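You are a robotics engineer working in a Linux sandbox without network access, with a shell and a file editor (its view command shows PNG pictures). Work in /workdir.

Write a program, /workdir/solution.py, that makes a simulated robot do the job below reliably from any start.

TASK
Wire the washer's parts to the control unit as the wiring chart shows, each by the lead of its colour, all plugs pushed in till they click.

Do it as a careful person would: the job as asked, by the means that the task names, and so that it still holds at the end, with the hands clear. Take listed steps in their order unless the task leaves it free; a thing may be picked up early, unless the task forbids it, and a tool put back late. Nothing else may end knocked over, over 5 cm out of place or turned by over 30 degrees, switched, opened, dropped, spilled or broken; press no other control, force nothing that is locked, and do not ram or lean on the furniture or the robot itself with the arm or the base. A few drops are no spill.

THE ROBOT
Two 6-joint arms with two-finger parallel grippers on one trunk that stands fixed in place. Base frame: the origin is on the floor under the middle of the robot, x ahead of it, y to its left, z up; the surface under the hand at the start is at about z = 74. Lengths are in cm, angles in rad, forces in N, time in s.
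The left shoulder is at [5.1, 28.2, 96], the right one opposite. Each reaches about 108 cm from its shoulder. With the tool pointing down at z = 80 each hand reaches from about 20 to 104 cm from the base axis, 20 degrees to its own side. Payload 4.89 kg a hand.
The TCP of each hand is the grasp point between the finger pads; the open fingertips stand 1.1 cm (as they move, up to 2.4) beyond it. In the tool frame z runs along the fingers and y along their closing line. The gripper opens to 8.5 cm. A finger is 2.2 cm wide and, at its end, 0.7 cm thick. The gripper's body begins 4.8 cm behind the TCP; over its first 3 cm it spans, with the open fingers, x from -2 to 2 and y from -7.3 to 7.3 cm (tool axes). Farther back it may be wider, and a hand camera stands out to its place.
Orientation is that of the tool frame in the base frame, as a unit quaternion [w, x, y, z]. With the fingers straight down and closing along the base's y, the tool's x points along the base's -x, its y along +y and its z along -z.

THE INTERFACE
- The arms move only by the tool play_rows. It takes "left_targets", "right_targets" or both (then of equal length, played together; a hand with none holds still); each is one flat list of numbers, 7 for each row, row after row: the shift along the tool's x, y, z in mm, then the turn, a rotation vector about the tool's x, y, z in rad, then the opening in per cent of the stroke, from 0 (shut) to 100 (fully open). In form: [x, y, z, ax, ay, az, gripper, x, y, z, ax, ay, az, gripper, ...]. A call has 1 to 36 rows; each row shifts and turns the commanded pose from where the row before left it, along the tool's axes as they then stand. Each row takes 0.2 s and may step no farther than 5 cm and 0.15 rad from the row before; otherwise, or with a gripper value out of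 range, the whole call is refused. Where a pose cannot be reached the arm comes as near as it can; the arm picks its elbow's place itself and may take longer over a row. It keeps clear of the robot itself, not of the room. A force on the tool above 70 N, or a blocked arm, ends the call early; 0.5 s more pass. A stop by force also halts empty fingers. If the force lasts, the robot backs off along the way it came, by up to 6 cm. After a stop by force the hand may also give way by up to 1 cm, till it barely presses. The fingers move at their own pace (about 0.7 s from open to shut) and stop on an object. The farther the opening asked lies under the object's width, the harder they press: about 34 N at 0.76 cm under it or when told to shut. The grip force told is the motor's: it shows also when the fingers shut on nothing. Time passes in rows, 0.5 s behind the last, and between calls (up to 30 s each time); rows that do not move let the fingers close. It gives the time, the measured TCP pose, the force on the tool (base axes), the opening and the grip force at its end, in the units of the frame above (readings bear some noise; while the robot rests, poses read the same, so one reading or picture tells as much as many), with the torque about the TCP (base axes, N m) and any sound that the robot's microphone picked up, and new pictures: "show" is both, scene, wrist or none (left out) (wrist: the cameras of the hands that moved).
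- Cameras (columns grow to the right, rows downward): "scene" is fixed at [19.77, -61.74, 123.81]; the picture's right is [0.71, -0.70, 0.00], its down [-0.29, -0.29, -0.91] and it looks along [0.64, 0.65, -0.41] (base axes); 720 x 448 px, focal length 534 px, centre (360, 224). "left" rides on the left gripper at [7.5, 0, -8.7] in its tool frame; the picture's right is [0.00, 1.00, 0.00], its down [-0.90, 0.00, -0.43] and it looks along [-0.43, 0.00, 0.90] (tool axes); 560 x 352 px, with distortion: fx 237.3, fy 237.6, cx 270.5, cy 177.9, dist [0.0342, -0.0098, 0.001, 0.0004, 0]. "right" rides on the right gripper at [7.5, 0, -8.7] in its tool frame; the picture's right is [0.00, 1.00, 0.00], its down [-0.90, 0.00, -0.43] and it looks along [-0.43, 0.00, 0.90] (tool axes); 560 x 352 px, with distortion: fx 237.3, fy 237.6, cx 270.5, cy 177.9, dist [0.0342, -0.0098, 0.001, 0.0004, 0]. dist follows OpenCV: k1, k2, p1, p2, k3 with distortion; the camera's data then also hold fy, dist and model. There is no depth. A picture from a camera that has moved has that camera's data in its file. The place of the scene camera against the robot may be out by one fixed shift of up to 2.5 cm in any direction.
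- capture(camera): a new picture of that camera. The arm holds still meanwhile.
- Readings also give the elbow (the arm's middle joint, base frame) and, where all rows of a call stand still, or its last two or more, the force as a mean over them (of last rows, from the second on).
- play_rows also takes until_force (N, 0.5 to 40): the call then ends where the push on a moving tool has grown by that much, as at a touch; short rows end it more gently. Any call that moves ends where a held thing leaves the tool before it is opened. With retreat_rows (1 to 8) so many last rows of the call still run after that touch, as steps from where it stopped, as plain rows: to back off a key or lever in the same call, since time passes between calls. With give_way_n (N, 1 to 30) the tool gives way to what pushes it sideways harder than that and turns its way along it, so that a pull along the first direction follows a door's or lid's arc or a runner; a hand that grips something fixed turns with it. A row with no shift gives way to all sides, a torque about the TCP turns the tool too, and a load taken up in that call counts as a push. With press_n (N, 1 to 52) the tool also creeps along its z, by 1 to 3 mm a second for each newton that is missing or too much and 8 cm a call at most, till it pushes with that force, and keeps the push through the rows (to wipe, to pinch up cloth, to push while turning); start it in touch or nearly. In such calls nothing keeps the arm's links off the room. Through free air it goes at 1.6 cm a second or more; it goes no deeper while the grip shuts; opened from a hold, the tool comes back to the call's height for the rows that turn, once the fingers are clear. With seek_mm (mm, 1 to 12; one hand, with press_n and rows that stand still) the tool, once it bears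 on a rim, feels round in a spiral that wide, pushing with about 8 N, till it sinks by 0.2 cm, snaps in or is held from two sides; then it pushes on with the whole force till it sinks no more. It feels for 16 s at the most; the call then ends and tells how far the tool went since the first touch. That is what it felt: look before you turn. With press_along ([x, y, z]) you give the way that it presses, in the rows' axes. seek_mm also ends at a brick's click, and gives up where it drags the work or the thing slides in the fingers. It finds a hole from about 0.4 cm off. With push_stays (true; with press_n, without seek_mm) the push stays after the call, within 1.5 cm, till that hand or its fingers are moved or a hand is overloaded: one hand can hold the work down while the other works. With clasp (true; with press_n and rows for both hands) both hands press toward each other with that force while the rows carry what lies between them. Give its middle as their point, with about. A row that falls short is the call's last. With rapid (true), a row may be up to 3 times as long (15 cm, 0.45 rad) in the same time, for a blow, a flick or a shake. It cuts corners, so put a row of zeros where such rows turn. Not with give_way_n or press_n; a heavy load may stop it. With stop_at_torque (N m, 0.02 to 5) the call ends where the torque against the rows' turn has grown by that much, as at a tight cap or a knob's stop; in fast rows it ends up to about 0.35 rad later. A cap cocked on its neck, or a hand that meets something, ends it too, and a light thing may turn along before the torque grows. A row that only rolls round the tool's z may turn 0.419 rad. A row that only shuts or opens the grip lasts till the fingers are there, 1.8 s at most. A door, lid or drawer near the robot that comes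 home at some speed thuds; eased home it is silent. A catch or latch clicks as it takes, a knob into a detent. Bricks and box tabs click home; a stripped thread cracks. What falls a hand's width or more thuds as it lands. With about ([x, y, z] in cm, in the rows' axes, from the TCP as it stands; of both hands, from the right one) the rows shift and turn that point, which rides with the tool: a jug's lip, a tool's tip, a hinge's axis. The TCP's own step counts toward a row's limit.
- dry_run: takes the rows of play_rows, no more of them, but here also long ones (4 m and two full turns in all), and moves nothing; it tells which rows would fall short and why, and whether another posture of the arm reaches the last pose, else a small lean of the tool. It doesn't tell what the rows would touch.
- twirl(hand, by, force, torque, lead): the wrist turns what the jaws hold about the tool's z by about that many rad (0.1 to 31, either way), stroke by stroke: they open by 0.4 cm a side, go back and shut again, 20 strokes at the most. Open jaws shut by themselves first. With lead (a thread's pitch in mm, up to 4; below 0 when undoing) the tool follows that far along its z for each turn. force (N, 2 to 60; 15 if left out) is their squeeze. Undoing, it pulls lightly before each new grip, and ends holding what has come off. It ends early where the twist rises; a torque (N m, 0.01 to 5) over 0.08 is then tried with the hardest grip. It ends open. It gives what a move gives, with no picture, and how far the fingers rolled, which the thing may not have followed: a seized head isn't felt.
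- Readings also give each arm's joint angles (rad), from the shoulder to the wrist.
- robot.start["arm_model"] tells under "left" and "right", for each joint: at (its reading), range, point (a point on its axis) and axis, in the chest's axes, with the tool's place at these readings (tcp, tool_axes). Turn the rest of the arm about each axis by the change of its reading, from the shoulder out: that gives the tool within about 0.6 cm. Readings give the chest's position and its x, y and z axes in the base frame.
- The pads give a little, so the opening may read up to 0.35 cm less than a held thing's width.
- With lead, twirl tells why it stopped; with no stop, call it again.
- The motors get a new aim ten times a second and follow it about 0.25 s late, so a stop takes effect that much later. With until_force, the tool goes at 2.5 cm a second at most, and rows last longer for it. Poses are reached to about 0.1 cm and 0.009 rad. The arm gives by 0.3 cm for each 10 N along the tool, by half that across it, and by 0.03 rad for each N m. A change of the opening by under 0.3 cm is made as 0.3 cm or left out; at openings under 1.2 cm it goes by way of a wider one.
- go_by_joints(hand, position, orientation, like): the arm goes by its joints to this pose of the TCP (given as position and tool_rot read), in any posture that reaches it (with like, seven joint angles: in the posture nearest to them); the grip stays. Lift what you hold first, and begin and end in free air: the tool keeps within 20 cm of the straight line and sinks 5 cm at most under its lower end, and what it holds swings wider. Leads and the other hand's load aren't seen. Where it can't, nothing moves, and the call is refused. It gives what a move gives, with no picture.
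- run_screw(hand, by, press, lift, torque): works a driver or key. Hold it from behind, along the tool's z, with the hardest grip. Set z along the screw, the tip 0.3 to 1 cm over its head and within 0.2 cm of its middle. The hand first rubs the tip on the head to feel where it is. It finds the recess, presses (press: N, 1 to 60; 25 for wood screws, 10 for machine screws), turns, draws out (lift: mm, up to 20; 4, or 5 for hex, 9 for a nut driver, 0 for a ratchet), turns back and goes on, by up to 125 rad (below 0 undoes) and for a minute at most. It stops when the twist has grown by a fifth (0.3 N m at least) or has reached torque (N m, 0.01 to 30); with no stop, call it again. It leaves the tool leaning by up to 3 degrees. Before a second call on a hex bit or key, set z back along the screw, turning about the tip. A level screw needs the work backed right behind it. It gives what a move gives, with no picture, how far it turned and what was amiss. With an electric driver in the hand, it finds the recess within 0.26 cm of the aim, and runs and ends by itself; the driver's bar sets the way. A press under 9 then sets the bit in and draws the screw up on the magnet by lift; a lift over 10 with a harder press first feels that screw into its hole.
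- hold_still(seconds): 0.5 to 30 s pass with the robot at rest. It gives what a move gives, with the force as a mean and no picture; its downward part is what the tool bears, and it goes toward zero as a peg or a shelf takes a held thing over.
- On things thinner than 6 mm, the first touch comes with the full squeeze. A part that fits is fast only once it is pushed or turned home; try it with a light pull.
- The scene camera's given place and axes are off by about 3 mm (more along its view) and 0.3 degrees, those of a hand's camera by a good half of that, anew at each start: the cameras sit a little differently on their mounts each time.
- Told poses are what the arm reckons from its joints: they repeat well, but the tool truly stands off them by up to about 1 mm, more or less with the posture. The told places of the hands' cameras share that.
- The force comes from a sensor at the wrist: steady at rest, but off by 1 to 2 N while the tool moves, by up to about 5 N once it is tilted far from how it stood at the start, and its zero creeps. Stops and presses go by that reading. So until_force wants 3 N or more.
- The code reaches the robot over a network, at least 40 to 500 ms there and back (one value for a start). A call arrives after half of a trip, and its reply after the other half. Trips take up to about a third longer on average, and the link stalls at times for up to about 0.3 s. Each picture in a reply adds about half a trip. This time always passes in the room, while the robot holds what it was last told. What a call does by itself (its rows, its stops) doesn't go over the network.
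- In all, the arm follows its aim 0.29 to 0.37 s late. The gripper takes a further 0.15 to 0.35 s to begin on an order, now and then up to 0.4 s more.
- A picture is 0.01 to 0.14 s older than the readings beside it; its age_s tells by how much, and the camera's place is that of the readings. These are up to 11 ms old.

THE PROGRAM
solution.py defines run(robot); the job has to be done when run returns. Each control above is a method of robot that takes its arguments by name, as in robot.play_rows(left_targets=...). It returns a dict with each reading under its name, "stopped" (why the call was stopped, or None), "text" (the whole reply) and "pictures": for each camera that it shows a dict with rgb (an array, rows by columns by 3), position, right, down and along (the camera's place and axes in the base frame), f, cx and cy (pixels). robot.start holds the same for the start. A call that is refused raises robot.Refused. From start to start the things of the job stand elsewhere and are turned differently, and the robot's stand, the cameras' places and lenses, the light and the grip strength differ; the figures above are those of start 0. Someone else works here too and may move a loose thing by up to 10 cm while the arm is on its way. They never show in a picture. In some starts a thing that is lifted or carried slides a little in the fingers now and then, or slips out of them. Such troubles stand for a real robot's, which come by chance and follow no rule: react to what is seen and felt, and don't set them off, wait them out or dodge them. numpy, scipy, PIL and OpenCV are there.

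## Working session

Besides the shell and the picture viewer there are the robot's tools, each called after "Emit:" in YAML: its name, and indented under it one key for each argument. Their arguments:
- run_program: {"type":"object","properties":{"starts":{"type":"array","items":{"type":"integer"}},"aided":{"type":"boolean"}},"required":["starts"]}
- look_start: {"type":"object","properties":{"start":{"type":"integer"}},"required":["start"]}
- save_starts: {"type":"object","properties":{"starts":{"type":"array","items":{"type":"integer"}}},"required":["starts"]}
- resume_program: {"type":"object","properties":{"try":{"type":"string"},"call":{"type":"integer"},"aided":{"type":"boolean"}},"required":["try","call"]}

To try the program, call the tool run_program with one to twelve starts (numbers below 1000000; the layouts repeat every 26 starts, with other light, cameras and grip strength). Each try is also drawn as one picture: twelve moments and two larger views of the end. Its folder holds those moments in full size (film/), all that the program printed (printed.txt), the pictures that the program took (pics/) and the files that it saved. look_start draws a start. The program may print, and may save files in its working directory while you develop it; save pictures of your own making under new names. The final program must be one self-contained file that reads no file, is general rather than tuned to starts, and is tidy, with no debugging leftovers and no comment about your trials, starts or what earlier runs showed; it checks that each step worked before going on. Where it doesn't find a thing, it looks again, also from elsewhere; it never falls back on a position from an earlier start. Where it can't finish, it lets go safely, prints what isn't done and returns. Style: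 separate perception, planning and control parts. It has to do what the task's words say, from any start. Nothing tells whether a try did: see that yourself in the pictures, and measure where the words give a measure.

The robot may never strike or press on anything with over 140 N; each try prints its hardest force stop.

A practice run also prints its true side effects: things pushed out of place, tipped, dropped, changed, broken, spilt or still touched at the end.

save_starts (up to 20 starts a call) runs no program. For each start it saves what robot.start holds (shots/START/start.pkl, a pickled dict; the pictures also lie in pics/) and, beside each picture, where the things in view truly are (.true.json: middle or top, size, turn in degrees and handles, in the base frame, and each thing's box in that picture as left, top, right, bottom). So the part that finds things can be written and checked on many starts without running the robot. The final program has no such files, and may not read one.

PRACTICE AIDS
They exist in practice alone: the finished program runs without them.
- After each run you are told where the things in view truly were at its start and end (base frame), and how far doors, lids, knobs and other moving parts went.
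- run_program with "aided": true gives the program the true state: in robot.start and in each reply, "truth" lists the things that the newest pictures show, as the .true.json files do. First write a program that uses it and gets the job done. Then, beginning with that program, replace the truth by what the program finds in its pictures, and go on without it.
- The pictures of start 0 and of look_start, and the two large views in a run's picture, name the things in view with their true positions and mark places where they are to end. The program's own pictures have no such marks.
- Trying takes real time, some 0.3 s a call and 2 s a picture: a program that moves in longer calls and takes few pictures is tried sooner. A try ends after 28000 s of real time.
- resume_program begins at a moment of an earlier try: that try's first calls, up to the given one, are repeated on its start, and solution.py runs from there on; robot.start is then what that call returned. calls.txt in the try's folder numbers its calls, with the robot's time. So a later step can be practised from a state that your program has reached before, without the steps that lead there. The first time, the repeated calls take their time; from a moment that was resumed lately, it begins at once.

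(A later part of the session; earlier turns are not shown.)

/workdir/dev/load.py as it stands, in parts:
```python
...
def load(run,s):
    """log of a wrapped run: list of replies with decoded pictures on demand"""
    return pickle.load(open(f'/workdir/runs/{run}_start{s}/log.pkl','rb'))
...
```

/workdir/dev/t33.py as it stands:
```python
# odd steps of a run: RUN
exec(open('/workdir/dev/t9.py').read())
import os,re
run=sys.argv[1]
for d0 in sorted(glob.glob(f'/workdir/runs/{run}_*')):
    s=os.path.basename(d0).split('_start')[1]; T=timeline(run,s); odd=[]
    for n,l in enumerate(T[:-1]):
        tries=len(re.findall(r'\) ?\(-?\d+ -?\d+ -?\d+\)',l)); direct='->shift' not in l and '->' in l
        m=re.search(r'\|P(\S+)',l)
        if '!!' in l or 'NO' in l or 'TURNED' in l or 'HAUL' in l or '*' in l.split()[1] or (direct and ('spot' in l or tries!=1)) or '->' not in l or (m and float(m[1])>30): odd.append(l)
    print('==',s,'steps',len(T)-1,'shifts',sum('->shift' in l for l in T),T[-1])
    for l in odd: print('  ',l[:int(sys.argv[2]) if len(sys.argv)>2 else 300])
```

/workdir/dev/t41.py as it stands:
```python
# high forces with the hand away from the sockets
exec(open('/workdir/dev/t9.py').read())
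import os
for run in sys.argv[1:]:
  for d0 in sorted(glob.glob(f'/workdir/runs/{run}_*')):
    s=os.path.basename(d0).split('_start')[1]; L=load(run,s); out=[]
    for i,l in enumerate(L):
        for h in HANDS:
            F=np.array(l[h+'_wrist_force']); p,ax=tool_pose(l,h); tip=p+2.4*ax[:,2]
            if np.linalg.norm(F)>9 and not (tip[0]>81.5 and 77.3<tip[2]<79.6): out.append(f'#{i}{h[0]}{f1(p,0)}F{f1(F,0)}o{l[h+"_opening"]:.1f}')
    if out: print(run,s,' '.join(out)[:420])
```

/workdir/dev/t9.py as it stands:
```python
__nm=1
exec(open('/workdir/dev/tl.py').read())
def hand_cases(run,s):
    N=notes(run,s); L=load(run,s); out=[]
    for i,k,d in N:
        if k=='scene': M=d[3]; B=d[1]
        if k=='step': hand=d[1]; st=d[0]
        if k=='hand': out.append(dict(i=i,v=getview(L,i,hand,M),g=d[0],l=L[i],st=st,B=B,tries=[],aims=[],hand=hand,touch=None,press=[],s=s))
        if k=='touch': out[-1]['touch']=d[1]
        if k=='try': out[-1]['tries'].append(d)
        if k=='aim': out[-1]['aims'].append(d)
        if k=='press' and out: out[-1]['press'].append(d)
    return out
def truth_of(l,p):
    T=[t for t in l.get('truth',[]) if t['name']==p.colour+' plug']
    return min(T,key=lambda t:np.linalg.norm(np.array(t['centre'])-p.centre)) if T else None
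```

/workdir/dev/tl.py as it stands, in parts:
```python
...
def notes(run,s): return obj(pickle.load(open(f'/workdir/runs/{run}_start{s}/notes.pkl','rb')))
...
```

Emit:
run_program:
  starts: [112,109,124,103,120,121,114,116,104,118,111,127]

```text
start 112: the program ran to its end; ended at 1097 s after 372 calls; force stops 0; side effects: none; picture: runs/026_start112/film.png
truly, at the start (base frame, cm): red lead middle [67.3, 4.1, 74.3]; red plug middle [63.9, 31.9, 74.8], turned 17.0 degrees; red plug middle [69.6, -23.9, 74.8], turned -174.0 degrees; blue lead middle [79.4, 9.3, 74.4]; blue plug middle [76.5, 37.2, 74.8], turned -2.0 degrees; blue plug middle [84.9, -18.2, 74.8], turned -172.0 degrees; yellow lead middle [79.9, 1.2, 74.4]; yellow plug middle [81.5, 29.1, 74.8], turned -2.0 degrees; yellow plug middle [79.1, -26.7, 74.8], turned -175.0 degrees; green lead middle [65.8, -4.4, 74.3]; green plug middle [62.9, 23.5, 74.8], turned 8.0 degrees; green plug middle [68.0, -32.5, 74.8], turned -176.0 degrees; purple lead middle [77.7, 2.1, 74.3]; purple plug middle [73.8, 29.8, 74.8], turned 11.0 degrees; purple plug middle [83.4, -25.1, 74.8], turned -173.0 degrees
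truly, at the end (base frame, cm): red lead middle [74.0, 13.7, 75.9]; red plug middle [85.0, 32.0, 78.5], turned -89.0 degrees; red plug middle [85.0, 4.2, 78.5], turned -89.0 degrees; blue lead middle [78.0, 2.9, 75.8]; blue plug middle [85.0, 19.5, 78.5], turned -89.0 degrees; blue plug middle [85.0, -8.4, 78.5], turned -88.0 degrees; yellow lead middle [74.8, -2.3, 75.5]; yellow plug middle [84.9, 8.5, 78.5], turned -93.0 degrees; yellow plug middle [85.0, -17.5, 78.5], turned -90.0 degrees; green lead middle [71.6, -12.1, 75.9]; green plug middle [85.0, 0.0, 78.5], turned -91.0 degrees; green plug middle [85.0, -26.0, 78.5], turned -90.0 degrees; purple lead middle [75.2, -14.4, 76.3]; purple plug middle [85.0, -4.2, 78.5], turned -91.0 degrees; purple plug middle [85.0, -34.5, 78.5], turned -91.0 degrees
Done: all plugs are home.

start 109: the program ran to its end; ended at 1055 s after 403 calls; force stops 0; side effects: none; picture: runs/026_start109/film.png
truly, at the start (base frame, cm): red lead middle [80.1, 16.5, 74.4]; red plug middle [77.4, 44.4, 74.8], turned 7.0 degrees; red plug middle [84.8, -11.0, 74.8], turned -167.0 degrees; blue lead middle [76.2, 3.5, 74.3]; blue plug middle [76.3, 31.6, 74.8], turned 0.0 degrees; blue plug middle [76.0, -24.6, 74.8], turned 180.0 degrees; yellow lead middle [82.3, 1.5, 74.4]; yellow plug middle [82.3, 29.5, 74.8], turned -3.0 degrees; yellow plug middle [83.1, -26.4, 74.8], turned -179.0 degrees; green lead middle [64.3, -7.7, 74.3]; green plug middle [63.6, 20.4, 74.8], turned 2.0 degrees; green plug middle [65.1, -35.8, 74.8], turned -178.0 degrees; purple lead middle [82.9, -5.7, 74.3]; purple plug middle [85.0, 22.2, 74.8], turned 3.0 degrees; purple plug middle [80.7, -33.5, 74.8], turned 179.0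 degrees
truly, at the end (base frame, cm): red lead middle [74.8, 14.8, 75.7]; red plug middle [85.0, 32.0, 78.5], turned -90.0 degrees; red plug middle [85.0, 4.2, 78.5], turned -89.0 degrees; blue lead middle [73.1, 2.5, 75.6]; blue plug middle [85.0, 19.5, 78.5], turned -90.0 degrees; blue plug middle [85.0, -8.4, 78.5], turned -89.0 degrees; yellow lead middle [76.8, -1.7, 76.1]; yellow plug middle [85.0, 8.4, 78.5], turned -91.0 degrees; yellow plug middle [85.0, -17.5, 78.5], turned -89.0 degrees; green lead middle [71.5, -13.4, 76.5]; green plug middle [85.0, 0.0, 78.4], turned -90.0 degrees; green plug middle [85.0, -26.0, 78.5], turned -89.0 degrees; purple lead middle [75.9, -14.9, 77.0]; purple plug middle [85.0, -4.2, 78.5], turned -90.0 degrees; purple plug middle [84.9, -34.5, 78.5], turned -92.0 degrees
blue plug: the plug slipped out
Done: all plugs are home.

start 124: the program ran to its end; ended at 1098 s after 373 calls; force stops 0; side effects: none; picture: runs/026_start124/film.png
truly, at the start (base frame, cm): red lead middle [71.6, 8.3, 74.3]; red plug middle [72.0, 36.4, 74.8], turned -1.0 degrees; red plug middle [71.3, -19.8, 74.8], turned 179.0 degrees; blue lead middle [84.2, 9.7, 74.5]; blue plug middle [84.6, 37.8, 74.8], turned 1.0 degrees; blue plug middle [83.4, -18.3, 74.8], turned 179.0 degrees; yellow lead middle [82.8, -3.3, 74.3]; yellow plug middle [79.6, 24.3, 74.8], turned 13.0 degrees; yellow plug middle [84.7, -31.0, 74.8], turned -167.0 degrees; green lead middle [67.6, -2.7, 74.3]; green plug middle [67.3, 25.4, 74.8], turned 1.0 degrees; green plug middle [68.0, -30.8, 74.8], turned -179.0 degrees; purple lead middle [74.9, -2.8, 74.3]; purple plug middle [74.0, 25.3, 74.8], turned 2.0 degrees; purple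 plug middle [75.8, -30.8, 74.8], turned -178.0 degrees
truly, at the end (base frame, cm): red lead middle [74.2, 13.5, 76.2]; red plug middle [85.0, 32.0, 78.5], turned -89.0 degrees; red plug middle [85.0, 4.1, 78.5], turned -88.0 degrees; blue lead middle [71.9, 6.0, 75.5]; blue plug middle [85.0, 19.5, 78.5], turned -90.0 degrees; blue plug middle [85.0, -8.4, 78.5], turned -90.0 degrees; yellow lead middle [72.9, -4.2, 76.3]; yellow plug middle [85.0, 8.4, 78.5], turned -91.0 degrees; yellow plug middle [85.0, -17.5, 78.5], turned -90.0 degrees; green lead middle [71.4, -13.0, 76.0]; green plug middle [85.0, 0.0, 78.5], turned -90.0 degrees; green plug middle [85.0, -26.0, 78.5], turned -90.0 degrees; purple lead middle [74.1, -15.7, 75.9]; purple plug middle [85.0, -4.2, 78.5], turned -92.0 degrees; purple plug middle [85.0, -34.5, 78.5], turned -91.0 degrees
Done: all plugs are home.

start 103: the program ran to its end; ended at 1411 s after 558 calls; force stops 1, the hardest at 70 N; side effects: none; picture: runs/026_start103/film.png
truly, at the start (base frame, cm): red lead middle [81.5, 16.4, 74.3]; red plug middle [80.9, 44.4, 74.8], turned 1.0 degrees; red plug middle [82.7, -11.4, 74.8], turned 179.0 degrees; blue lead middle [78.5, 8.2, 74.4]; blue plug middle [82.8, 35.9, 74.8], turned -10.0 degrees; blue plug middle [75.9, -19.7, 74.8], turned 178.0 degrees; yellow lead middle [78.3, 5.4, 74.4]; yellow plug middle [73.9, 33.1, 74.8], turned 10.0 degrees; yellow plug middle [84.3, -22.0, 74.8], turned -163.0 degrees; green lead middle [66.9, -0.7, 74.3]; green plug middle [67.2, 27.4, 74.8], turned -1.0 degrees; green plug middle [66.5, -28.8, 74.8], turned 179.0 degrees; purple lead middle [80.7, -11.9, 74.4]; purple plug middle [83.7, 16.0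, 74.8], turned -6.0 degrees; purple plug middle [77.7, -39.8, 74.8], turned 173.0 degrees
truly, at the end (base frame, cm): red lead middle [81.3, 16.1, 76.5]; red plug middle [85.0, 32.0, 78.5], turned 89.0 degrees; red plug middle [85.0, 4.2, 78.5], turned -89.0 degrees; blue lead middle [76.8, 2.1, 76.2]; blue plug middle [85.0, 19.5, 78.5], turned 91.0 degrees; blue plug middle [85.0, -8.4, 78.5], turned -89.0 degrees; yellow lead middle [75.7, -1.9, 76.2]; yellow plug middle [85.0, 8.4, 78.5], turned -92.0 degrees; yellow plug middle [85.0, -17.5, 78.5], turned 91.0 degrees; green lead middle [71.9, -12.0, 75.6]; green plug middle [85.0, 0.1, 78.5], turned -92.0 degrees; green plug middle [85.0, -26.0, 78.5], turned -90.0 degrees; purple lead middle [75.8, -14.8, 75.7]; purple plug middle [85.0, -4.1, 78.5], turned -93.0 degrees; purple plug middle [85.0, -34.5, 78.5], turned -91.0 degrees
blue plug: the plug slipped out
blue plug: the fingers closed to 0.00 cm
blue plug: the fingers closed to 0.35 cm
blue plug: the fingers closed to 0.28 cm
Done: all plugs are home.

start 120: the program ran to its end; ended at 1135 s after 399 calls; force stops 0; side effects: none; picture: runs/026_start120/film.png
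truly, at the start (base frame, cm): red lead middle [64.2, 8.6, 74.4]; red plug middle [63.2, 36.5, 74.8], turned 0.0 degrees; red plug middle [69.2, -18.6, 74.8], turned -172.0 degrees; blue lead middle [75.2, 5.6, 74.3]; blue plug middle [74.1, 33.7, 74.8], turned 4.0 degrees; blue plug middle [74.1, -22.4, 74.8], turned 171.0 degrees; yellow lead middle [82.8, -1.0, 74.3]; yellow plug middle [81.5, 27.1, 74.8], turned 2.0 degrees; yellow plug middle [84.3, -29.0, 74.8], turned -177.0 degrees; green lead middle [67.8, 1.5, 74.3]; green plug middle [72.7, 29.0, 74.8], turned -21.0 degrees; green plug middle [67.9, -26.5, 74.8], turned -177.0 degrees; purple lead middle [79.3, -14.9, 74.3]; purple plug middle [83.9, 12.9, 74.8], turned -8.0 degrees; purple plug middle [75.3, -42.7, 74.8], turned 172.0 degrees
truly, at the end (base frame, cm): red lead middle [74.6, 13.1, 76.5]; red plug middle [85.0, 32.0, 78.5], turned -90.0 degrees; red plug middle [85.0, 4.2, 78.5], turned -89.0 degrees; blue lead middle [71.8, 5.0, 75.6]; blue plug middle [84.9, 19.5, 78.5], turned -90.0 degrees; blue plug middle [85.0, -8.4, 78.5], turned -90.0 degrees; yellow lead middle [73.2, -6.0, 75.8]; yellow plug middle [85.0, 8.4, 78.5], turned -90.0 degrees; yellow plug middle [85.0, -17.5, 78.5], turned -89.0 degrees; green lead middle [71.5, -13.5, 75.8]; green plug middle [85.0, 0.0, 78.5], turned -90.0 degrees; green plug middle [85.0, -26.0, 78.5], turned -91.0 degrees; purple lead middle [73.9, -16.2, 75.7]; purple plug middle [85.0, -4.2, 78.5], turned -91.0 degrees; purple plug middle [85.0, -34.5, 78.5], turned -91.0 degrees
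Done: all plugs are home.

start 121: the program ran to its end; ended at 975 s after 380 calls; force stops 0; side effects: none; picture: runs/026_start121/film.png
truly, at the start (base frame, cm): red lead middle [75.8, 6.2, 74.4]; red plug middle [80.0, 33.8, 74.8], turned -9.0 degrees; red plug middle [69.5, -21.1, 74.8], turned 167.0 degrees; blue lead middle [80.6, 10.7, 74.5]; blue plug middle [83.1, 38.6, 74.8], turned -4.0 degrees; blue plug middle [82.1, -16.9, 74.8], turned -167.0 degrees; yellow lead middle [78.9, -1.4, 74.4]; yellow plug middle [80.6, 26.4, 74.8], turned 1.0 degrees; yellow plug middle [73.7, -29.0, 74.8], turned 166.0 degrees; green lead middle [74.4, -13.1, 74.3]; green plug middle [67.8, 14.1, 74.8], turned 11.0 degrees; green plug middle [79.1, -40.6, 74.8], turned -168.0 degrees; purple lead middle [69.8, -3.6, 74.4]; purple plug middle [73.0, 24.0, 74.8], turned 1.0 degrees; purple plug middle [70.0, -31.0, 74.8], turned -168.0 degrees
truly, at the end (base frame, cm): red lead middle [73.5, 9.3, 76.2]; red plug middle [85.0, 27.0, 78.5], turned -88.0 degrees; red plug middle [85.0, -0.8, 78.5], turned -90.0 degrees; blue lead middle [78.0, 4.8, 75.8]; blue plug middle [85.0, 14.5, 78.5], turned -89.0 degrees; blue plug middle [85.0, -13.4, 78.5], turned -89.0 degrees; yellow lead middle [71.6, -9.2, 75.7]; yellow plug middle [85.0, 3.4, 78.5], turned -90.0 degrees; yellow plug middle [85.0, -22.5, 78.5], turned -90.0 degrees; green lead middle [72.0, -19.0, 76.0]; green plug middle [85.0, -5.0, 78.5], turned -90.0 degrees; purple lead middle [72.7, -22.2, 76.2]; purple plug middle [85.0, -9.2, 78.5], turned -90.0 degrees; purple plug middle [85.0, -39.5, 78.5], turned -91.0 degrees
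Done: all plugs are home.

start 114: the program ran to its end; ended at 983 s after 368 calls; force stops 0; side effects: none; picture: runs/026_start114/film.png
truly, at the start (base frame, cm): red lead middle [84.1, 4.2, 74.3]; red plug middle [84.3, 32.3, 74.8], turned -1.0 degrees; red plug middle [83.4, -24.0, 74.8], turned 179.0 degrees; blue lead middle [77.1, 8.8, 74.3]; blue plug middle [78.1, 36.9, 74.8], turned -2.0 degrees; blue plug middle [76.3, -19.3, 74.8], turned 179.0 degrees; yellow lead middle [81.8, -3.6, 74.3]; yellow plug middle [81.8, 24.5, 74.8], turned 1.0 degrees; yellow plug middle [81.2, -31.6, 74.8], turned 177.0 degrees; green lead middle [72.3, -14.7, 74.3]; green plug middle [66.6, 12.6, 74.8], turned -1.0 degrees; green plug middle [77.5, -42.2, 74.8], turned -174.0 degrees; purple lead middle [73.9, -10.9, 74.6]; purple plug middle [74.8, 16.4, 74.8], turned 6.0 degrees; purple plug middle [69.4, -38.1, 74.8], turned 177.0 degrees
truly, at the end (base frame, cm): red lead middle [76.7, 11.9, 76.5]; red plug middle [85.0, 32.0, 78.5], turned 91.0 degrees; red plug middle [85.0, 4.2, 78.5], turned -89.0 degrees; blue lead middle [72.1, 7.7, 75.8]; blue plug middle [85.0, 19.5, 78.5], turned -91.0 degrees; blue plug middle [85.0, -8.4, 78.5], turned -91.0 degrees; yellow lead middle [74.5, -8.3, 75.6]; yellow plug middle [85.0, 8.4, 78.5], turned -90.0 degrees; yellow plug middle [85.0, -17.5, 78.5], turned -90.0 degrees; green lead middle [71.6, -11.7, 75.7]; green plug middle [85.0, 0.0, 78.5], turned -90.0 degrees; green plug middle [85.0, -26.0, 78.5], turned -90.0 degrees; purple lead middle [72.8, -17.9, 75.9]; purple plug middle [85.0, -4.2, 78.5], turned -91.0 degrees; purple plug middle [84.9, -34.5, 78.5], turned -91.0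 degrees
Done: all plugs are home.

start 116: the program ran to its end; ended at 865 s after 349 calls; force stops 0; side effects: none; picture: runs/026_start116/film.png
truly, at the start (base frame, cm): red lead middle [71.8, 4.3, 74.3]; red plug middle [71.9, 32.4, 74.8], turned 3.0 degrees; red plug middle [71.3, -23.8, 75.0], turned 180.0 degrees; blue lead middle [80.2, 4.2, 74.4]; blue plug middle [83.4, 30.4, 74.8], turned 13.0 degrees; blue plug middle [78.6, -21.8, 74.8], turned -160.0 degrees; yellow lead middle [82.0, -7.2, 74.3]; yellow plug middle [80.1, 20.7, 74.8], turned -3.0 degrees; yellow plug middle [83.9, -35.2, 74.8], turned -176.0 degrees; green lead middle [69.4, -9.4, 74.3]; green plug middle [66.2, 18.6, 74.8], turned 7.0 degrees; green plug middle [72.9, -37.3, 74.8], turned -169.0 degrees; purple lead middle [72.4, -1.4, 74.4]; purple plug middle [71.5, 26.7, 75.3], turned 0.0 degrees; purple plug middle [72.9, -29.5, 74.8], turned -179.0 degrees
truly, at the end (base frame, cm): red lead middle [74.6, 13.5, 76.0]; red plug middle [85.0, 32.0, 78.5], turned -90.0 degrees; red plug middle [85.0, 4.2, 78.5], turned -89.0 degrees; blue lead middle [74.4, 1.5, 76.1]; blue plug middle [85.0, 19.5, 78.5], turned -89.0 degrees; blue plug middle [85.0, -8.4, 78.5], turned -89.0 degrees; yellow lead middle [72.2, -7.6, 75.9]; yellow plug middle [85.0, 8.4, 78.5], turned -89.0 degrees; yellow plug middle [85.0, -17.5, 78.5], turned -90.0 degrees; green lead middle [71.6, -12.8, 75.9]; green plug middle [85.0, 0.0, 78.5], turned -90.0 degrees; green plug middle [85.0, -26.0, 78.5], turned -91.0 degrees; purple lead middle [76.0, -14.1, 76.4]; purple plug middle [85.0, -4.2, 78.5], turned -91.0 degrees
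Done: all plugs are home.

start 104: the program ran to its end; ended at 854 s after 348 calls; force stops 0; side effects: none; picture: runs/026_start104/film.png
truly, at the start (base frame, cm): red lead middle [78.9, 3.8, 74.5]; red plug middle [73.0, 31.2, 74.8], turned 9.0 degrees; red plug middle [82.8, -24.0, 74.8], turned -178.0 degrees; blue lead middle [77.4, 0.2, 74.3]; blue plug middle [78.4, 27.9, 74.8], turned 4.0 degrees; blue plug middle [76.3, -27.5, 74.8], turned -178.0 degrees; yellow lead middle [80.1, -10.7, 74.3]; yellow plug middle [80.7, 16.9, 74.8], turned 3.0 degrees; yellow plug middle [78.4, -38.3, 74.8], turned -177.0 degrees; green lead middle [66.8, -3.6, 74.3]; green plug middle [68.3, 24.5, 74.8], turned -3.0 degrees; green plug middle [65.2, -31.6, 74.8], turned 177.0 degrees; purple lead middle [73.7, -10.5, 74.3]; purple plug middle [73.0, 17.6, 74.8], turned 1.0 degrees; purple plug middle [74.4, -38.6, 74.8], turned -179.0 degrees
truly, at the end (base frame, cm): red lead middle [75.2, 8.4, 76.6]; red plug middle [85.0, 27.0, 78.5], turned 91.0 degrees; red plug middle [85.0, -0.8, 78.5], turned -88.0 degrees; blue lead middle [75.0, 5.1, 75.9]; blue plug middle [85.0, 14.5, 78.5], turned -90.0 degrees; blue plug middle [85.0, -13.4, 78.5], turned -90.0 degrees; yellow lead middle [73.2, -13.5, 75.8]; yellow plug middle [85.0, 3.4, 78.5], turned -90.0 degrees; yellow plug middle [85.0, -22.5, 78.5], turned -90.0 degrees; green lead middle [71.6, -18.7, 75.8]; green plug middle [85.0, -5.0, 78.5], turned -90.0 degrees; green plug middle [85.0, -31.0, 78.5], turned -90.0 degrees; purple lead middle [73.5, -20.9, 75.9]; purple plug middle [85.0, -9.2, 78.5], turned -92.0 degrees; purple plug middle [85.0, -39.4, 78.5], turned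 -92.0 degrees
Done: all plugs are home.

start 118: the program ran to its end; ended at 1085 s after 403 calls; force stops 0; side effects: none; picture: runs/026_start118/film.png
truly, at the start (base frame, cm): red lead middle [69.4, 2.8, 74.3]; red plug middle [69.3, 30.9, 74.8], turned 0.0 degrees; red plug middle [69.5, -25.3, 74.8], turned -180.0 degrees; blue lead middle [83.4, 6.9, 74.3]; blue plug middle [82.1, 35.0, 74.8], turned 1.0 degrees; blue plug middle [84.6, -21.2, 74.8], turned -177.0 degrees; yellow lead middle [81.1, 1.0, 74.3]; yellow plug middle [79.7, 29.0, 74.8], turned 4.0 degrees; yellow plug middle [83.0, -27.1, 74.8], turned -177.0 degrees; green lead middle [65.9, -5.5, 74.3]; green plug middle [66.9, 22.6, 74.8], turned -2.0 degrees; green plug middle [64.9, -33.6, 74.8], turned 178.0 degrees; purple lead middle [81.0, -5.7, 74.5]; purple plug middle [84.5, 22.0, 74.8], turned -12.0 degrees; purple plug middle [77.2, -33.4, 74.8], turned 175.0 degrees
truly, at the end (base frame, cm): red lead middle [73.1, 15.0, 75.6]; red plug middle [85.0, 32.0, 78.5], turned -90.0 degrees; red plug middle [85.0, 4.2, 78.5], turned -89.0 degrees; blue lead middle [74.4, 8.8, 75.8]; blue plug middle [85.0, 19.5, 78.5], turned -90.0 degrees; blue plug middle [85.0, -8.4, 78.5], turned -90.0 degrees; yellow lead middle [78.7, -2.7, 76.4]; yellow plug middle [85.0, 8.3, 78.5], turned -88.0 degrees; yellow plug middle [85.0, -17.5, 78.5], turned -90.0 degrees; green lead middle [71.4, -13.7, 76.1]; green plug middle [85.0, 0.0, 78.5], turned -90.0 degrees; green plug middle [85.0, -26.0, 78.5], turned -90.0 degrees; purple lead middle [78.3, -14.2, 76.3]; purple plug middle [85.0, -4.2, 78.5], turned -91.0 degrees; purple plug middle [85.0, -34.4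, 78.5], turned 88.0 degrees
blue plug: the plug was held back on its way
Done: all plugs are home.

start 111: the program ran to its end; ended at 814 s after 315 calls; force stops 0; side effects: none; picture: runs/026_start111/film.png
truly, at the start (base frame, cm): red lead middle [71.4, 13.5, 74.4]; red plug middle [71.8, 41.4, 74.8], turned 1.0 degrees; red plug middle [71.5, -14.4, 74.8], turned -177.0 degrees; blue lead middle [78.2, 5.1, 74.3]; blue plug middle [79.5, 33.2, 74.8], turned -3.0 degrees; blue plug middle [76.9, -23.0, 74.8], turned 177.0 degrees; yellow lead middle [81.0, -5.4, 74.3]; yellow plug middle [83.6, 22.6, 74.8], turned -5.0 degrees; yellow plug middle [78.4, -33.4, 74.8], turned 175.0 degrees; green lead middle [66.8, -7.6, 74.3]; green plug middle [67.2, 20.5, 74.8], turned -1.0 degrees; green plug middle [66.5, -35.7, 74.8], turned 179.0 degrees; purple lead middle [69.3, 1.8, 74.4]; purple plug middle [68.8, 29.8, 74.8], turned 4.0 degrees; purple plug middle [68.9, -26.3, 74.8], turned -177.0 degrees
truly, at the end (base frame, cm): red lead middle [73.7, 13.9, 76.1]; red plug middle [85.0, 32.0, 78.5], turned -90.0 degrees; red plug middle [85.0, 4.2, 78.5], turned -89.0 degrees; blue lead middle [72.0, 6.2, 75.6]; blue plug middle [85.0, 19.5, 78.5], turned -91.0 degrees; blue plug middle [85.0, -8.4, 78.5], turned -90.0 degrees; yellow lead middle [72.6, -7.2, 75.5]; yellow plug middle [85.0, 8.4, 78.5], turned -90.0 degrees; yellow plug middle [85.0, -17.5, 78.5], turned -89.0 degrees; green lead middle [72.8, -10.9, 76.0]; green plug middle [85.0, 0.0, 78.5], turned -90.0 degrees; green plug middle [85.0, -26.0, 78.5], turned -89.0 degrees; purple lead middle [74.9, -14.5, 76.4]; purple plug middle [85.0, -4.2, 78.5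], turned -92.0 degrees; purple plug middle [85.0, -34.5, 78.5], turned -91.0 degrees
Done: all plugs are home.

start 127: the program ran to its end; ended at 1327 s after 427 calls; force stops 0; side effects: none; picture: runs/026_start127/film.png
truly, at the start (base frame, cm): red lead middle [75.9, 10.1, 74.4]; red plug middle [80.1, 37.6, 74.8], turned 1.0 degrees; red plug middle [71.2, -17.4, 74.8], turned 170.0 degrees; blue lead middle [80.6, 1.9, 74.4]; blue plug middle [82.6, 29.7, 74.8], turned -4.0 degrees; blue plug middle [80.6, -25.9, 74.8], turned -173.0 degrees; yellow lead middle [77.6, 7.1, 74.4]; yellow plug middle [74.8, 34.9, 74.8], turned 3.0 degrees; yellow plug middle [84.7, -19.7, 74.8], turned -160.0 degrees; green lead middle [65.5, 3.0, 74.3]; green plug middle [65.1, 31.1, 74.8], turned 1.0 degrees; green plug middle [65.9, -25.1, 74.8], turned -179.0 degrees; purple lead middle [81.5, -9.8, 74.3]; purple plug middle [84.0, 17.9, 74.8], turned -2.0 degrees; purple plug middle [77.8, -37.5, 74.8], turned 174.0 degrees
truly, at the end (base frame, cm): red lead middle [73.9, 15.5, 75.8]; red plug middle [85.0, 32.0, 78.5], turned -90.0 degrees; red plug middle [85.0, 4.2, 78.5], turned -89.0 degrees; blue lead middle [77.2, 5.6, 76.6]; blue plug middle [85.0, 19.5, 78.5], turned 90.0 degrees; blue plug middle [85.0, -8.4, 78.5], turned -89.0 degrees; yellow lead middle [77.8, -2.2, 76.3]; yellow plug middle [85.0, 8.4, 78.5], turned -89.0 degrees; yellow plug middle [85.0, -17.6, 78.5], turned 93.0 degrees; green lead middle [71.7, -11.9, 75.8]; green plug middle [85.0, 0.0, 78.5], turned -90.0 degrees; green plug middle [85.0, -26.0, 78.5], turned -90.0 degrees; purple lead middle [78.5, -13.9, 76.9]; purple plug middle [85.0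, -4.2, 78.5], turned -91.0 degrees; purple plug middle [85.0, -34.5, 78.5], turned 91.0 degrees
Done: all plugs are home.
```

```bash
cd /workdir; python3 dev/t41.py 026; python3 dev/t33.py 026 260
```

```text
026 112 #241r(83 -10 82)F(-15 -2 7)o1.9 #242r(83 -10 82)F(-19 -3 7)o1.9 #243r(83 -10 82)F(-20 -5 8)o1.9 #244r(83 -10 82)F(-8 -3 5)o1.9
026 114 #236l(81 32 77)F(-4 2 8)o3.0
026 120 #255l(83 13 77)F(-4 1 8)o3.1
== 103 steps 21 shifts 6 #557 0+10/10
   #210 5+5/5 R blu(75.9 -19.4 74.9) h-92 r-1 p-0 f0.82 ->6 q0 c0.45 (0.0 0.0 0.3) o3.1 e0 z(8 -7) |hand (0.05 0.25) (5 14) s(0.00 0.04) |t(0.05 0.26) 14 | (0.35 0.06 -0.23)(-0 -0 -0) (0.36 0.06 -0.17)(-0 1 -1) (0.36 0.04 -0.19)(1 -0 -0) spot(71.5 -7.4) z(0.14 0.
   #244 5+5/5 R yel(75.8 -23.0 75.0) h-50 r90 p0 f0.83 ->7 q0 c0.01 (-0.4 -0.3 -0.0) o2.9 e0 z(15 -0) TURNED 1.93 |hand (0.04 0.08) (-1 0) s(0.02 -0.00) |t(0.09 0.03) 0 | (0.52 0.00 0.02)(-0 0 -1) |P21.6 0.51 click
   #332 3+7/7 L blu(77.4 34.7 74.9) h85 r-89 p0 f0.92 ->1 q0 c0.01 (-0.4 0.3 -0.0) o2.9 e0 z(15 0) TURNED 1.93 |hand (0.04 -0.11) (0 0) s(0.01 -0.00) |t(0.07 -0.13) 0 | (0.53 0.02 0.05)(0 1 -0) |P13.7 0.47 click
   #373 2+8/8 L red(78.8 43.5 74.8) h102 r89 p1 f0.87 ->0 q0 c0.04 (-0.4 -0.3 -0.0) o2.9 e0 z(9 -0) TURNED 1.93 |hand (-0.04 -0.22) (-1 -0) s(-0.01 -0.01) |t(-0.10 -0.16) 0 | (0.73 -0.04 0.01)(-0 2 -0) |P19.6 0.27 click
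   #414 1+9/9 R blu(76.1 -14.7 76.1) h71 r23 p-40 f0.74 ->6 q0 c0.30 (-0.4 0.0 0.1) o3.3 e0 z(-25 6) !!setback ('the plug slipped out',)
   #431 1+9/9 R blu(76.7 -15.7 76.2) h50 r21 p-42 f0.67 ->shift q3 c1.60 (-0.2 0.6 0.2) o4.1 e0 z(-4 -20) !!setback ('the fingers closed to 0.00 cm',)
   #447 1+9/9 R blu(77.0 -16.0 76.1) h52 r8 p-41 f0.65 ->6 q0 c0.72 (-1.0 -0.1 -0.2) o3.3 e-3 z(-26 -6) !!setback ('the fingers closed to 0.35 cm',)
   #464 1+9/9 R blu(78.3 -15.6 75.9) h68 r26 p-31 f0.72 ->shift q3 c1.74 (0.4 0.4 -0.1) o4.9 e0 z(-0 -20) !!setback ('the fingers closed to 0.28 cm',)
   #480 1+9/9 R blu(79.6 -15.4 75.9) h67 r22 p-30 f0.74 ->tow q0 c1.54 (2.4 5.2 -2.8) o1.8 e0 z(0 0) !!pull (array([-9.07, 24.36,  0.  ]),)
   #527 0+10/10 !!push (4,) |P49.9 0.78 NO
== 104 steps 12 shifts 2 #347 0+10/10
   #305 1+9/9 L red(70.9 32.6 74.9) h107 r-90 p0 f0.87 ->0 q0 c0.00 (-0.4 0.3 -0.0) o2.9 e0 z(15 0) TURNED 1.91 |hand (-0.01 -0.08) (-1 -0) s(0.07 0.03) |t(-0.05 -0.05) 0 | (0.46 -0.01 0.04)(0 -0 0) |P21.2 0.55 click
== 109 steps 16 shifts 5 #402 0+10/10
   #355 1+9/9 R blu(77.3 -24.4 74.8) h-79 r-3 p1 f0.67 ->6 q0 c1.37 (0.1 -0.0 0.3) o3.0 e-4 z(9 0) !!setback ('the plug slipped out',)
== 111 steps 11 shifts 1 #314 0+10/10
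== 112 steps 13 shifts 2 #371 0+10/10
   #221 4+6/6 R blu(76.6 -27.7 74.9) h-96 r-1 p-3 f0.91 ->6 q0 c1.25 (-1.2 -0.1 0.3) o2.8 e0 z(12 14) |hand (0.01 0.08) (-18 0) s(0.09 0.02) |t(-0.02 0.10) 0 | (0.29 -0.27 0.35)(-1 0 0) (0.60 -0.59 0.75)(0 0 0) |P18.4 0.86 NO
== 114 steps 13 shifts 2 #367 0+10/10
   #334 0+10/10 !!push (8,) |P50.2 0.87 NO
== 116 steps 12 shifts 2 #348 0+10/10
   #306 1+9/9 R pur(70.6 -34.7 75.0) h-81 r-89 p-0 f0.93 ->9 q0 c0.01 (-0.3 0.3 -0.0) o2.9 e0 z(15 -0) TURNED 1.93 |hand (0.04 0.03) (-0 0) s(-0.00 -0.04) |t(0.09 -0.01) 0 | (0.46 0.07 0.05)(-1 -0 -1) |P22.1 0.57 click
== 118 steps 15 shifts 5 #402 0+10/10
   #257 4+6/6 R pur(76.3 -40.0 75.0) h-94 r89 p1 f0.91 ->9 q0 c0.01 (-0.4 -0.3 -0.0) o2.9 e0 z(16 -0) TURNED 1.92 |hand (-0.00 -0.05) (-1 0) s(0.03 -0.01) |t(-0.16 0.08) 0 | (0.48 -0.03 0.04)(-1 2 -0) |P25.0 0.51 click
   #299 3+7/7 R blu(84.8 -20.8 74.8) h-95 r-0 p1 f0.91 ->shift q1 c0.38 (0.7 -0.7 0.0) o5.1 e0 z(-4 20) spot(74.0 -17.7) z(0.35 0.00 -0.94) !!setback ('the plug was held back on its way',)
== 120 steps 15 shifts 5 #398 0+10/10
   #157 7+3/3 R yel(78.6 -28.6 74.8) h-91 r0 p-0 f0.82 ->7 q0 c0.16 (-0.4 0.0 0.1) o2.9 e0 z(8 0) |hand (0.06 0.12) (2 0) s(0.03 -0.12) |t(0.15 0.01) 0 | (-0.00 0.05 0.69)(1 1 0) (0.33 0.01 0.03)(1 1 1) (0.46 0.07 0.06)(1 0 -1) |P17.5 0.66 click
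== 121 steps 13 shifts 1 #379 0+10/10
   #319 0+10/10 !!push (7,) |P50.2 0.78 NO
   #349 0+10/10 !!push (8,) |P49.3 0.85 NO
== 124 steps 14 shifts 3 #372 0+10/10
   #299 2+8/8 R yel(84.9 -35.2 74.8) h-85 r2 p-1 f0.82 ->tow q0 c0.24 (-17.2 -4.3 -0.9) o1.8 e0 z(0 0) !!pull (array([-13.38,  19.93,   0.  ]),)
== 127 steps 15 shifts 5 #426 0+10/10
   #225 5+5/5 L blu(78.3 30.8 75.0) h101 r-90 p1 f0.85 ->1 q0 c0.07 (-0.4 0.1 -0.0) o2.9 e0 z(9 0) TURNED 1.93 |hand (0.07 -0.05) (-1 0) s(-0.01 0.01) |t(-0.06 0.07) 1 | (0.52 -0.00 0.05)(-1 -0 -1) |P14.7 0.52 click
   #284 4+6/6 R yel(75.4 -24.5 75.0) h-93 r89 p0 f0.79 ->7 q0 c0.01 (-0.4 -0.3 -0.0) o2.9 e0 z(15 0) TURNED 1.88 |hand (0.06 0.09) (-2 0) s(0.03 0.02) |t(0.02 0.13) 1 | (0.41 -0.09 0.05)(-2 3 0) |P17.6 0.61 click
   #356 2+8/8 R pur(76.6 -37.0 75.0) h-109 r89 p2 f0.89 ->9 q0 c0.01 (-0.4 -0.3 -0.0) o2.9 e0 z(17 -0) TURNED 1.88 |hand (0.01 -0.07) (-0 0) s(0.05 -0.01) |t(-0.16 0.07) 0 | (0.46 -0.10 0.04)(0 1 1) |P21.8 0.5 click
```

```bash
cd /workdir; python3 dev/tl.py 026 103 | sed -n 8,14p | cut -c1-420; grep -n -i "force\b\|70" runs/026_start103/calls.txt | head -5; cat dev/t23.py; cat dev/t41.py; python3 - <<'E'
import pickle
L=pickle.load(open('/workdir/runs/026_start103/log.pkl','rb'))
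print(type(L),len(L))
for i,e in enumerate(L):
    r=e[-1] if isinstance(e,(tuple,list)) else e
    if isinstance(r,dict) and r.get('stopped') and '70' in str(r.get('stopped'))+'' : print(i,r['stopped'])
E
```

```text
#151 7+3/3 R red(73.6 -10.2 74.9) h-100 r-1 p-2 f0.83 ->3 q0 c0.07 (-0.3 0.0 -0.1) o2.9 e0 z(6 0) |hand (0.02 -0.02) (1 0) s(0.02 0.09) |t(-0.01 0.01) 0 | (0.46 0.02 0.06)(-0 0 -0) |P18.3 0.58 click
#180 6+4/4 L pur(74.2 13.6 74.8) h100 r0 p-1 f0.89 ->5 q0 c0.38 (-0.3 -0.0 -0.3) o2.9 e3 z(7 0) |hand (0.01 0.01) (-0 0) s(0.00 -0.07) |t(0.00 0.01) 0 | (0.44 -0.00 -0.04)(0 0 0) |P20.1 0.57 click
#210 5+5/5 R blu(75.9 -19.4 74.9) h-92 r-1 p-0 f0.82 ->6 q0 c0.45 (0.0 0.0 0.3) o3.1 e0 z(8 -7) |hand (0.05 0.25) (5 14) s(0.00 0.04) |t(0.05 0.26) 14 | (0.35 0.06 -0.23)(-0 -0 -0) (0.36 0.06 -0.17)(-0 1 -1) (0.36 0.04 -0.19)(1 -0 -0) spot(71.5 -7.4) z(0.14 0.00 -0.99)
#244 5+5/5 R yel(75.8 -23.0 75.0) h-50 r90 p0 f0.83 ->7 q0 c0.01 (-0.4 -0.3 -0.0) o2.9 e0 z(15 -0) TURNED 1.93 |hand (0.04 0.08) (-1 0) s(0.02 -0.00) |t(0.09 0.03) 0 | (0.52 0.00 0.02)(-0 0 -1) |P21.6 0.51 click
#286 4+6/6 R gre(70.3 -39.7 74.9) h-73 r1 p0 f0.92 ->8 q0 c0.01 (-0.4 -0.0 -0.3) o2.9 e0 z(15 -0) |hand (0.04 0.01) (-1 0) s(0.00 -0.02) |t(0.02 0.02) 0 | (0.45 -0.00 0.05)(1 0 1) |P12.7 0.56 click
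#314 3+7/7 L blu(82.7 35.6 75.1) h71 r-72 p-1 f0.88 ->shift q3 c0.08 (0.5 -0.2 0.2) o4.9 e0 z(-0 -20) spot(77.5 34.6) z(0.55 -0.15 -0.82)
#332 3+7/7 L blu(77.4 34.7 74.9) h85 r-89 p0 f0.92 ->1 q0 c0.01 (-0.4 0.3 -0.0) o2.9 e0 z(15 0) TURNED 1.93 |hand (0.04 -0.11) (0 0) s(0.01 -0.00) |t(0.07 -0.13) 0 | (0.53 0.02 0.05)(0 1 -0) |P13.7 0.47 click
24:24 70.3 s play_rows
70:70 193.4 s play_rows
140:140 370.3 s play_rows
170:170 443.6 s play_rows
268:268 700.8 s play_rows
# per-call dump: RUN S HAND a-b [colour]
exec(open('/workdir/dev/t9.py').read())
run,s,h,rng=sys.argv[1:5]; a,b=map(int,rng.split('-')); L=load(run,s)
for i in range(a,b+1):
    l=L[i]; n,name,kw=l['call']; p,ax=tool_pose(l,h)
    t=''
    if len(sys.argv)>5:
        T=[t for t in l.get('truth',[]) if t['name']==sys.argv[5]+' plug']
        if T: T=min(T,key=lambda t:np.linalg.norm(np.array(t['centre'])-p)); t=f"{f1(T['centre'],2)} {T['yaw']:.0f}"
    print(i,'%.0f'%l['time'],{k:v for k,v in kw.items() if k in('until_force','press_n')},[k[0]+str(len(v)//7) for k,v in kw.items() if 'targets' in k],f1(p,2),'F',f1(l[h+'_wrist_force'],0),'o%.2f'%l[h+'_opening'],l.get('heard') or '',(l['stopped'] or '')[:70],t)
# high forces with the hand away from the sockets
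exec(open('/workdir/dev/t9.py').read())
import os
for run in sys.argv[1:]:
  for d0 in sorted(glob.glob(f'/workdir/runs/{run}_*')):
    s=os.path.basename(d0).split('_start')[1]; L=load(run,s); out=[]
    for i,l in enumerate(L):
        for h in HANDS:
            F=np.array(l[h+'_wrist_force']); p,ax=tool_pose(l,h); tip=p+2.4*ax[:,2]
            if np.linalg.norm(F)>9 and not (tip[0]>81.5 and 77.3<tip[2]<79.6): out.append(f'#{i}{h[0]}{f1(p,0)}F{f1(F,0)}o{l[h+"_opening"]:.1f}')
    if out: print(run,s,' '.join(out)[:420])
<class 'list'> 559
470 stopped in row 1 (right hand): the force on the tool passed its limit at 70 N (the readings are from after the stop); the commanded pose is now the measured one
```

```bash
cd /workdir; python3 dev/t23.py 026 103 right 462-482 | cut -c1-210; python3 dev/t23.py 026 112 right 232-250 | cut -c1-210; python3 dev/tl.py 026 112 | sed -n 9,11p | cut -c1-400
```

```text
462 1173 {} ['l9', 'r9'] (82.96 -36.62 89.01) F (0 -0 -1) o1.23   
463 1175 {} ['l4', 'r4'] (82.97 -28.62 89.04) F (-0 -1 -0) o1.23   
464 1176 {} ['l6', 'r6'] (82.80 -26.71 88.98) F (-0 -1 -1) o1.23   
465 1180 {} ['l7'] (82.79 -26.70 88.94) F (-0 -0 -1) o1.23   
466 1182 {} ['r7'] (75.73 -14.02 88.96) F (-0 -1 -0) o4.97   
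467 1184 {} ['r4'] (75.67 -14.04 83.12) F (-0 -1 0) o4.97   
468 1185 {} ['r2'] (76.61 -14.33 80.25) F (-0 -2 0) o4.97   
469 1186 {'until_force': 6} ['r3'] (77.35 -14.76 77.87) F (-1 -2 2) o4.97   
470 1188 {} ['r1'] (77.43 -14.81 78.42) F (-1 -5 4) o0.28  stopped in row 1 (right hand): the force on the tool passed its limit  
471 1190 {} ['r1'] (77.36 -14.83 78.49) F (-0 -1 0) o4.87   
472 1193 {'until_force': 7} ['r3'] (75.79 -14.05 82.93) F (-0 -2 -0) o4.87   
473 1196 {'until_force': 7} ['r3'] (75.69 -14.12 90.01) F (-0 -1 -0) o4.87   
474 1199 {} ['l10', 'r10'] (76.03 -15.67 89.00) F (-1 -1 0) o1.29   
475 1201 {} ['l6', 'r6'] (65.03 -20.73 95.03) F (-1 -1 0) o1.29   
476 1203 {} ['l6', 'r6'] (65.93 -36.60 88.92) F (-0 -2 -0) o1.29   
477 1205 {} ['l6', 'r6'] (71.99 -50.73 88.93) F (-1 -1 0) o1.29   
478 1208 {} ['l9', 'r9'] (83.01 -36.61 89.04) F (-0 -1 -1) o1.29   
479 1209 {} ['l4', 'r4'] (82.98 -28.65 88.98) F (-0 -1 -1) o1.29   
480 1210 {} ['l6', 'r6'] (82.81 -27.68 88.97) F (-0 -1 -2) o1.29   
481 1215 {} ['l7'] (82.83 -27.68 88.94) F (0 -1 -1) o1.29   
482 1217 {} ['r9'] (74.78 -11.48 88.96) F (-1 -1 -0) o1.75   
232 694 {'until_force': 5} ['r14'] (81.59 -8.60 80.84) F (-2 -2 -1) o1.96  stopped in row 11 (right hand): the force on the tool changed by as mu 
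233 696 {} ['r2'] (81.06 -9.13 80.80) F (-1 -2 -0) o1.96   
234 697 {} ['r1'] (81.48 -9.11 80.86) F (-1 -2 -0) o1.96   
235 715 {'press_n': 11} ['r3'] (81.90 -9.40 81.21) F (-10 2 2) o1.96   
236 716 {} ['r2'] (81.35 -9.37 80.94) F (-1 -2 -1) o1.96   
237 717 {} ['r1'] (81.46 -9.17 81.18) F (-2 -2 -1) o1.96   
238 735 {'press_n': 11} ['r3'] (82.21 -9.75 81.59) F (-8 0 0) o1.92   
239 737 {} ['r3'] (82.24 -9.75 81.62) F (-17 -3 2) o1.92   
240 738 {} ['r3'] (82.38 -9.81 81.77) F (-22 -4 4) o1.92   
241 744 {} ['r20'] (82.60 -9.71 81.94) F (-15 -2 7) o1.89   
242 745 {} ['r3'] (82.83 -9.69 82.19) F (-19 -3 7) o1.89   
243 747 {} ['r3'] (83.07 -9.82 82.36) F (-20 -5 8) o1.89   
244 748 {} ['r1'] (82.99 -9.81 82.32) F (-8 -3 5) o1.89   
245 749 {} ['r1'] (82.85 -9.76 82.11) F (-4 -2 2) o1.89   
246 751 {} ['r1'] (82.93 -9.78 81.96) F (-1 -2 -0) o2.87   
247 754 {'until_force': 7} ['r2'] (81.59 -11.36 86.57) F (-1 -1 -1) o2.87   
248 756 {'until_force': 7} ['r2'] (79.85 -11.38 90.00) F (-1 -2 -1) o2.87   
249 760 {} ['l10', 'r10'] (75.96 -15.65 88.97) F (-2 -2 -1) o1.28   
250 763 {} ['l6', 'r6'] (64.87 -20.68 94.97) F (-2 -2 -1) o1.28   
#203 4+6/6 R blu(84.5 -23.4 74.8) h-73 r-1 p0 f0.91 ->shift q1 c0.34 (0.4 -0.4 0.1) o5.1 e0 z(4 20) spot(74.9 -23.3) z(0.34 0.09 -0.94)
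#221 4+6/6 R blu(76.6 -27.7 74.9) h-96 r-1 p-3 f0.91 ->6 q0 c1.25 (-1.2 -0.1 0.3) o2.8 e0 z(12 14) |hand (0.01 0.08) (-18 0) s(0.09 0.02) |t(-0.02 0.10) 0 | (0.29 -0.27 0.35)(-1 0 0) (0.60 -0.59 0.75)(0 0 0) |P18.4 0.86 NO
#255 4+6/6 R blu(82.3 -19.9 75.2) h-18 r34 p-2 f0.93 ->6 q0 c0.26 (-0.3 -0.0 -0.1) o3.3 e0 z(13 14) |hand (-0.02 -0.09) (9 -0) s(0.06 0.02) |t(-0.05 -0.06) 0 | (0.50 0.07 -0.01)(-0 0 -1) |P12.4 0.56 click
```

```bash
cd /workdir; cat dev/t35.py; python3 dev/t35.py 026 103 462:r 466:r 414:r 416:r
```

```text
# whole pictures: RUN S call:hand ...
exec(open('/workdir/dev/t9.py').read())
run,s=sys.argv[1:3]; L=load(run,s); ims=[]
for a in sys.argv[3:]:
    i,h=a.split(':'); im=cv2.imdecode(L[int(i)]['pictures'][{'l':'left','r':'right'}[h]]['rgb'],1)[...,::-1].copy()
    im=cv2.resize(im,None,fx=1.4,fy=1.4,interpolation=cv2.INTER_CUBIC); cv2.putText(im,a,(5,15),0,.5,(255,255,255)); ims.append(im)
if len(ims)%2: ims.append(ims[0]*0)
cv2.imwrite('/workdir/view/a.png',np.vstack([np.hstack(ims[i:i+2]) for i in range(0,len(ims),2)]))Traceback (most recent call last):
  File "/workdir/dev/t35.py", line 5, in <module>
    i,h=a.split(':'); im=cv2.imdecode(L[int(i)]['pictures'][{'l':'left','r':'right'}[h]]['rgb'],1)[...,::-1].copy()
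                                      ~~~~~~~~~~~~~~~~~~~~~^^^^^^^^^^^^^^^^^^^^^^^^^^^^^
KeyError: 'right'
```

```bash
cd /workdir; cat dev/t9.py | head -30; cat > dev/t42.py <<'E'
exec(open('/workdir/dev/t9.py').read())
import os
rows=[]
for run in sys.argv[1:]:
  for d0 in sorted(glob.glob(f'/workdir/runs/{run}_*')):
    s=os.path.basename(d0).split('_start')[1]; N=notes(run,s)
    for j,(i,k,d) in enumerate(N):
        if k=='try' and N[j+1][1]=='press':
            e=j+1
            while N[e+1][1]=='press': e+=1
            rows.append((np.linalg.norm(d[1][1:]),run,s,i,np.round(d[1],2),N[e][2]))
rows.sort(key=lambda r:-r[0])
print(len(rows),'noclick',sum(not r[5][2] for r in rows))
for r in rows[:10]: print(r)
print()
for r in rows:
    if not r[5][2]: print(r)
E
python3 dev/t42.py 018 020 024 026
```

```text
__nm=1
exec(open('/workdir/dev/tl.py').read())
def hand_cases(run,s):
    N=notes(run,s); L=load(run,s); out=[]
    for i,k,d in N:
        if k=='scene': M=d[3]; B=d[1]
        if k=='step': hand=d[1]; st=d[0]
        if k=='hand': out.append(dict(i=i,v=getview(L,i,hand,M),g=d[0],l=L[i],st=st,B=B,tries=[],aims=[],hand=hand,touch=None,press=[],s=s))
        if k=='touch': out[-1]['touch']=d[1]
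        if k=='try': out[-1]['tries'].append(d)
        if k=='aim': out[-1]['aims'].append(d)
        if k=='press' and out: out[-1]['press'].append(d)
    return out
def truth_of(l,p):
    T=[t for t in l.get('truth',[]) if t['name']==p.colour+' plug']
    return min(T,key=lambda t:np.linalg.norm(np.array(t['centre'])-p.centre)) if T else None
479 noclick 1
(np.float64(0.9538217417871915), '026', '112', 238, array([ 0.6 , -0.59,  0.75]), (np.float64(18.4), np.float64(0.86), False))
(np.float64(0.3654711800411341), '020', '62', 85, array([0.45, 0.13, 0.34]), (np.float64(15.2), np.float64(0.78), True))
(np.float64(0.34473782293973737), '020', '57', 251, array([ 0.58, -0.09,  0.33]), (np.float64(17.3), np.float64(0.91), True))
(np.float64(0.30999796278002983), '026', '112', 355, array([ 0.64, -0.19,  0.24]), (np.float64(20.6), np.float64(0.63), True))
(np.float64(0.22579527328581864), '020', '60', 294, array([ 0.62, -0.13,  0.19]), (np.float64(21.5), np.float64(0.7), True))
(np.float64(0.21998359729352773), '018', '30', 253, array([ 0.49, -0.05,  0.21]), (np.float64(12.6), np.float64(0.61), True))
(np.float64(0.20790068134265707), '018', '45', 187, array([0.62, 0.12, 0.17]), (np.float64(12.1), np.float64(0.4), True))
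(np.float64(0.2065197719791439), '020', '62', 249, array([ 0.54, -0.01,  0.21]), (np.float64(15.5), np.float64(0.54), True))
(np.float64(0.2024240579402621), '026', '103', 511, array([ 0.5 , -0.01,  0.2 ]), (np.float64(18.1), np.float64(0.58), True))
(np.float64(0.19009333148877824), '024', '66', 31, array([ 0.44, -0.03,  0.19]), (np.float64(18.5), np.float64(0.6), True))

(np.float64(0.9538217417871915), '026', '112', 238, array([ 0.6 , -0.59,  0.75]), (np.float64(18.4), np.float64(0.86), False))
```

```bash
cd /workdir; python3 dev/t35.py 026 103 458:r 467:r 417:r 434:r
```

```text
(no output)
```

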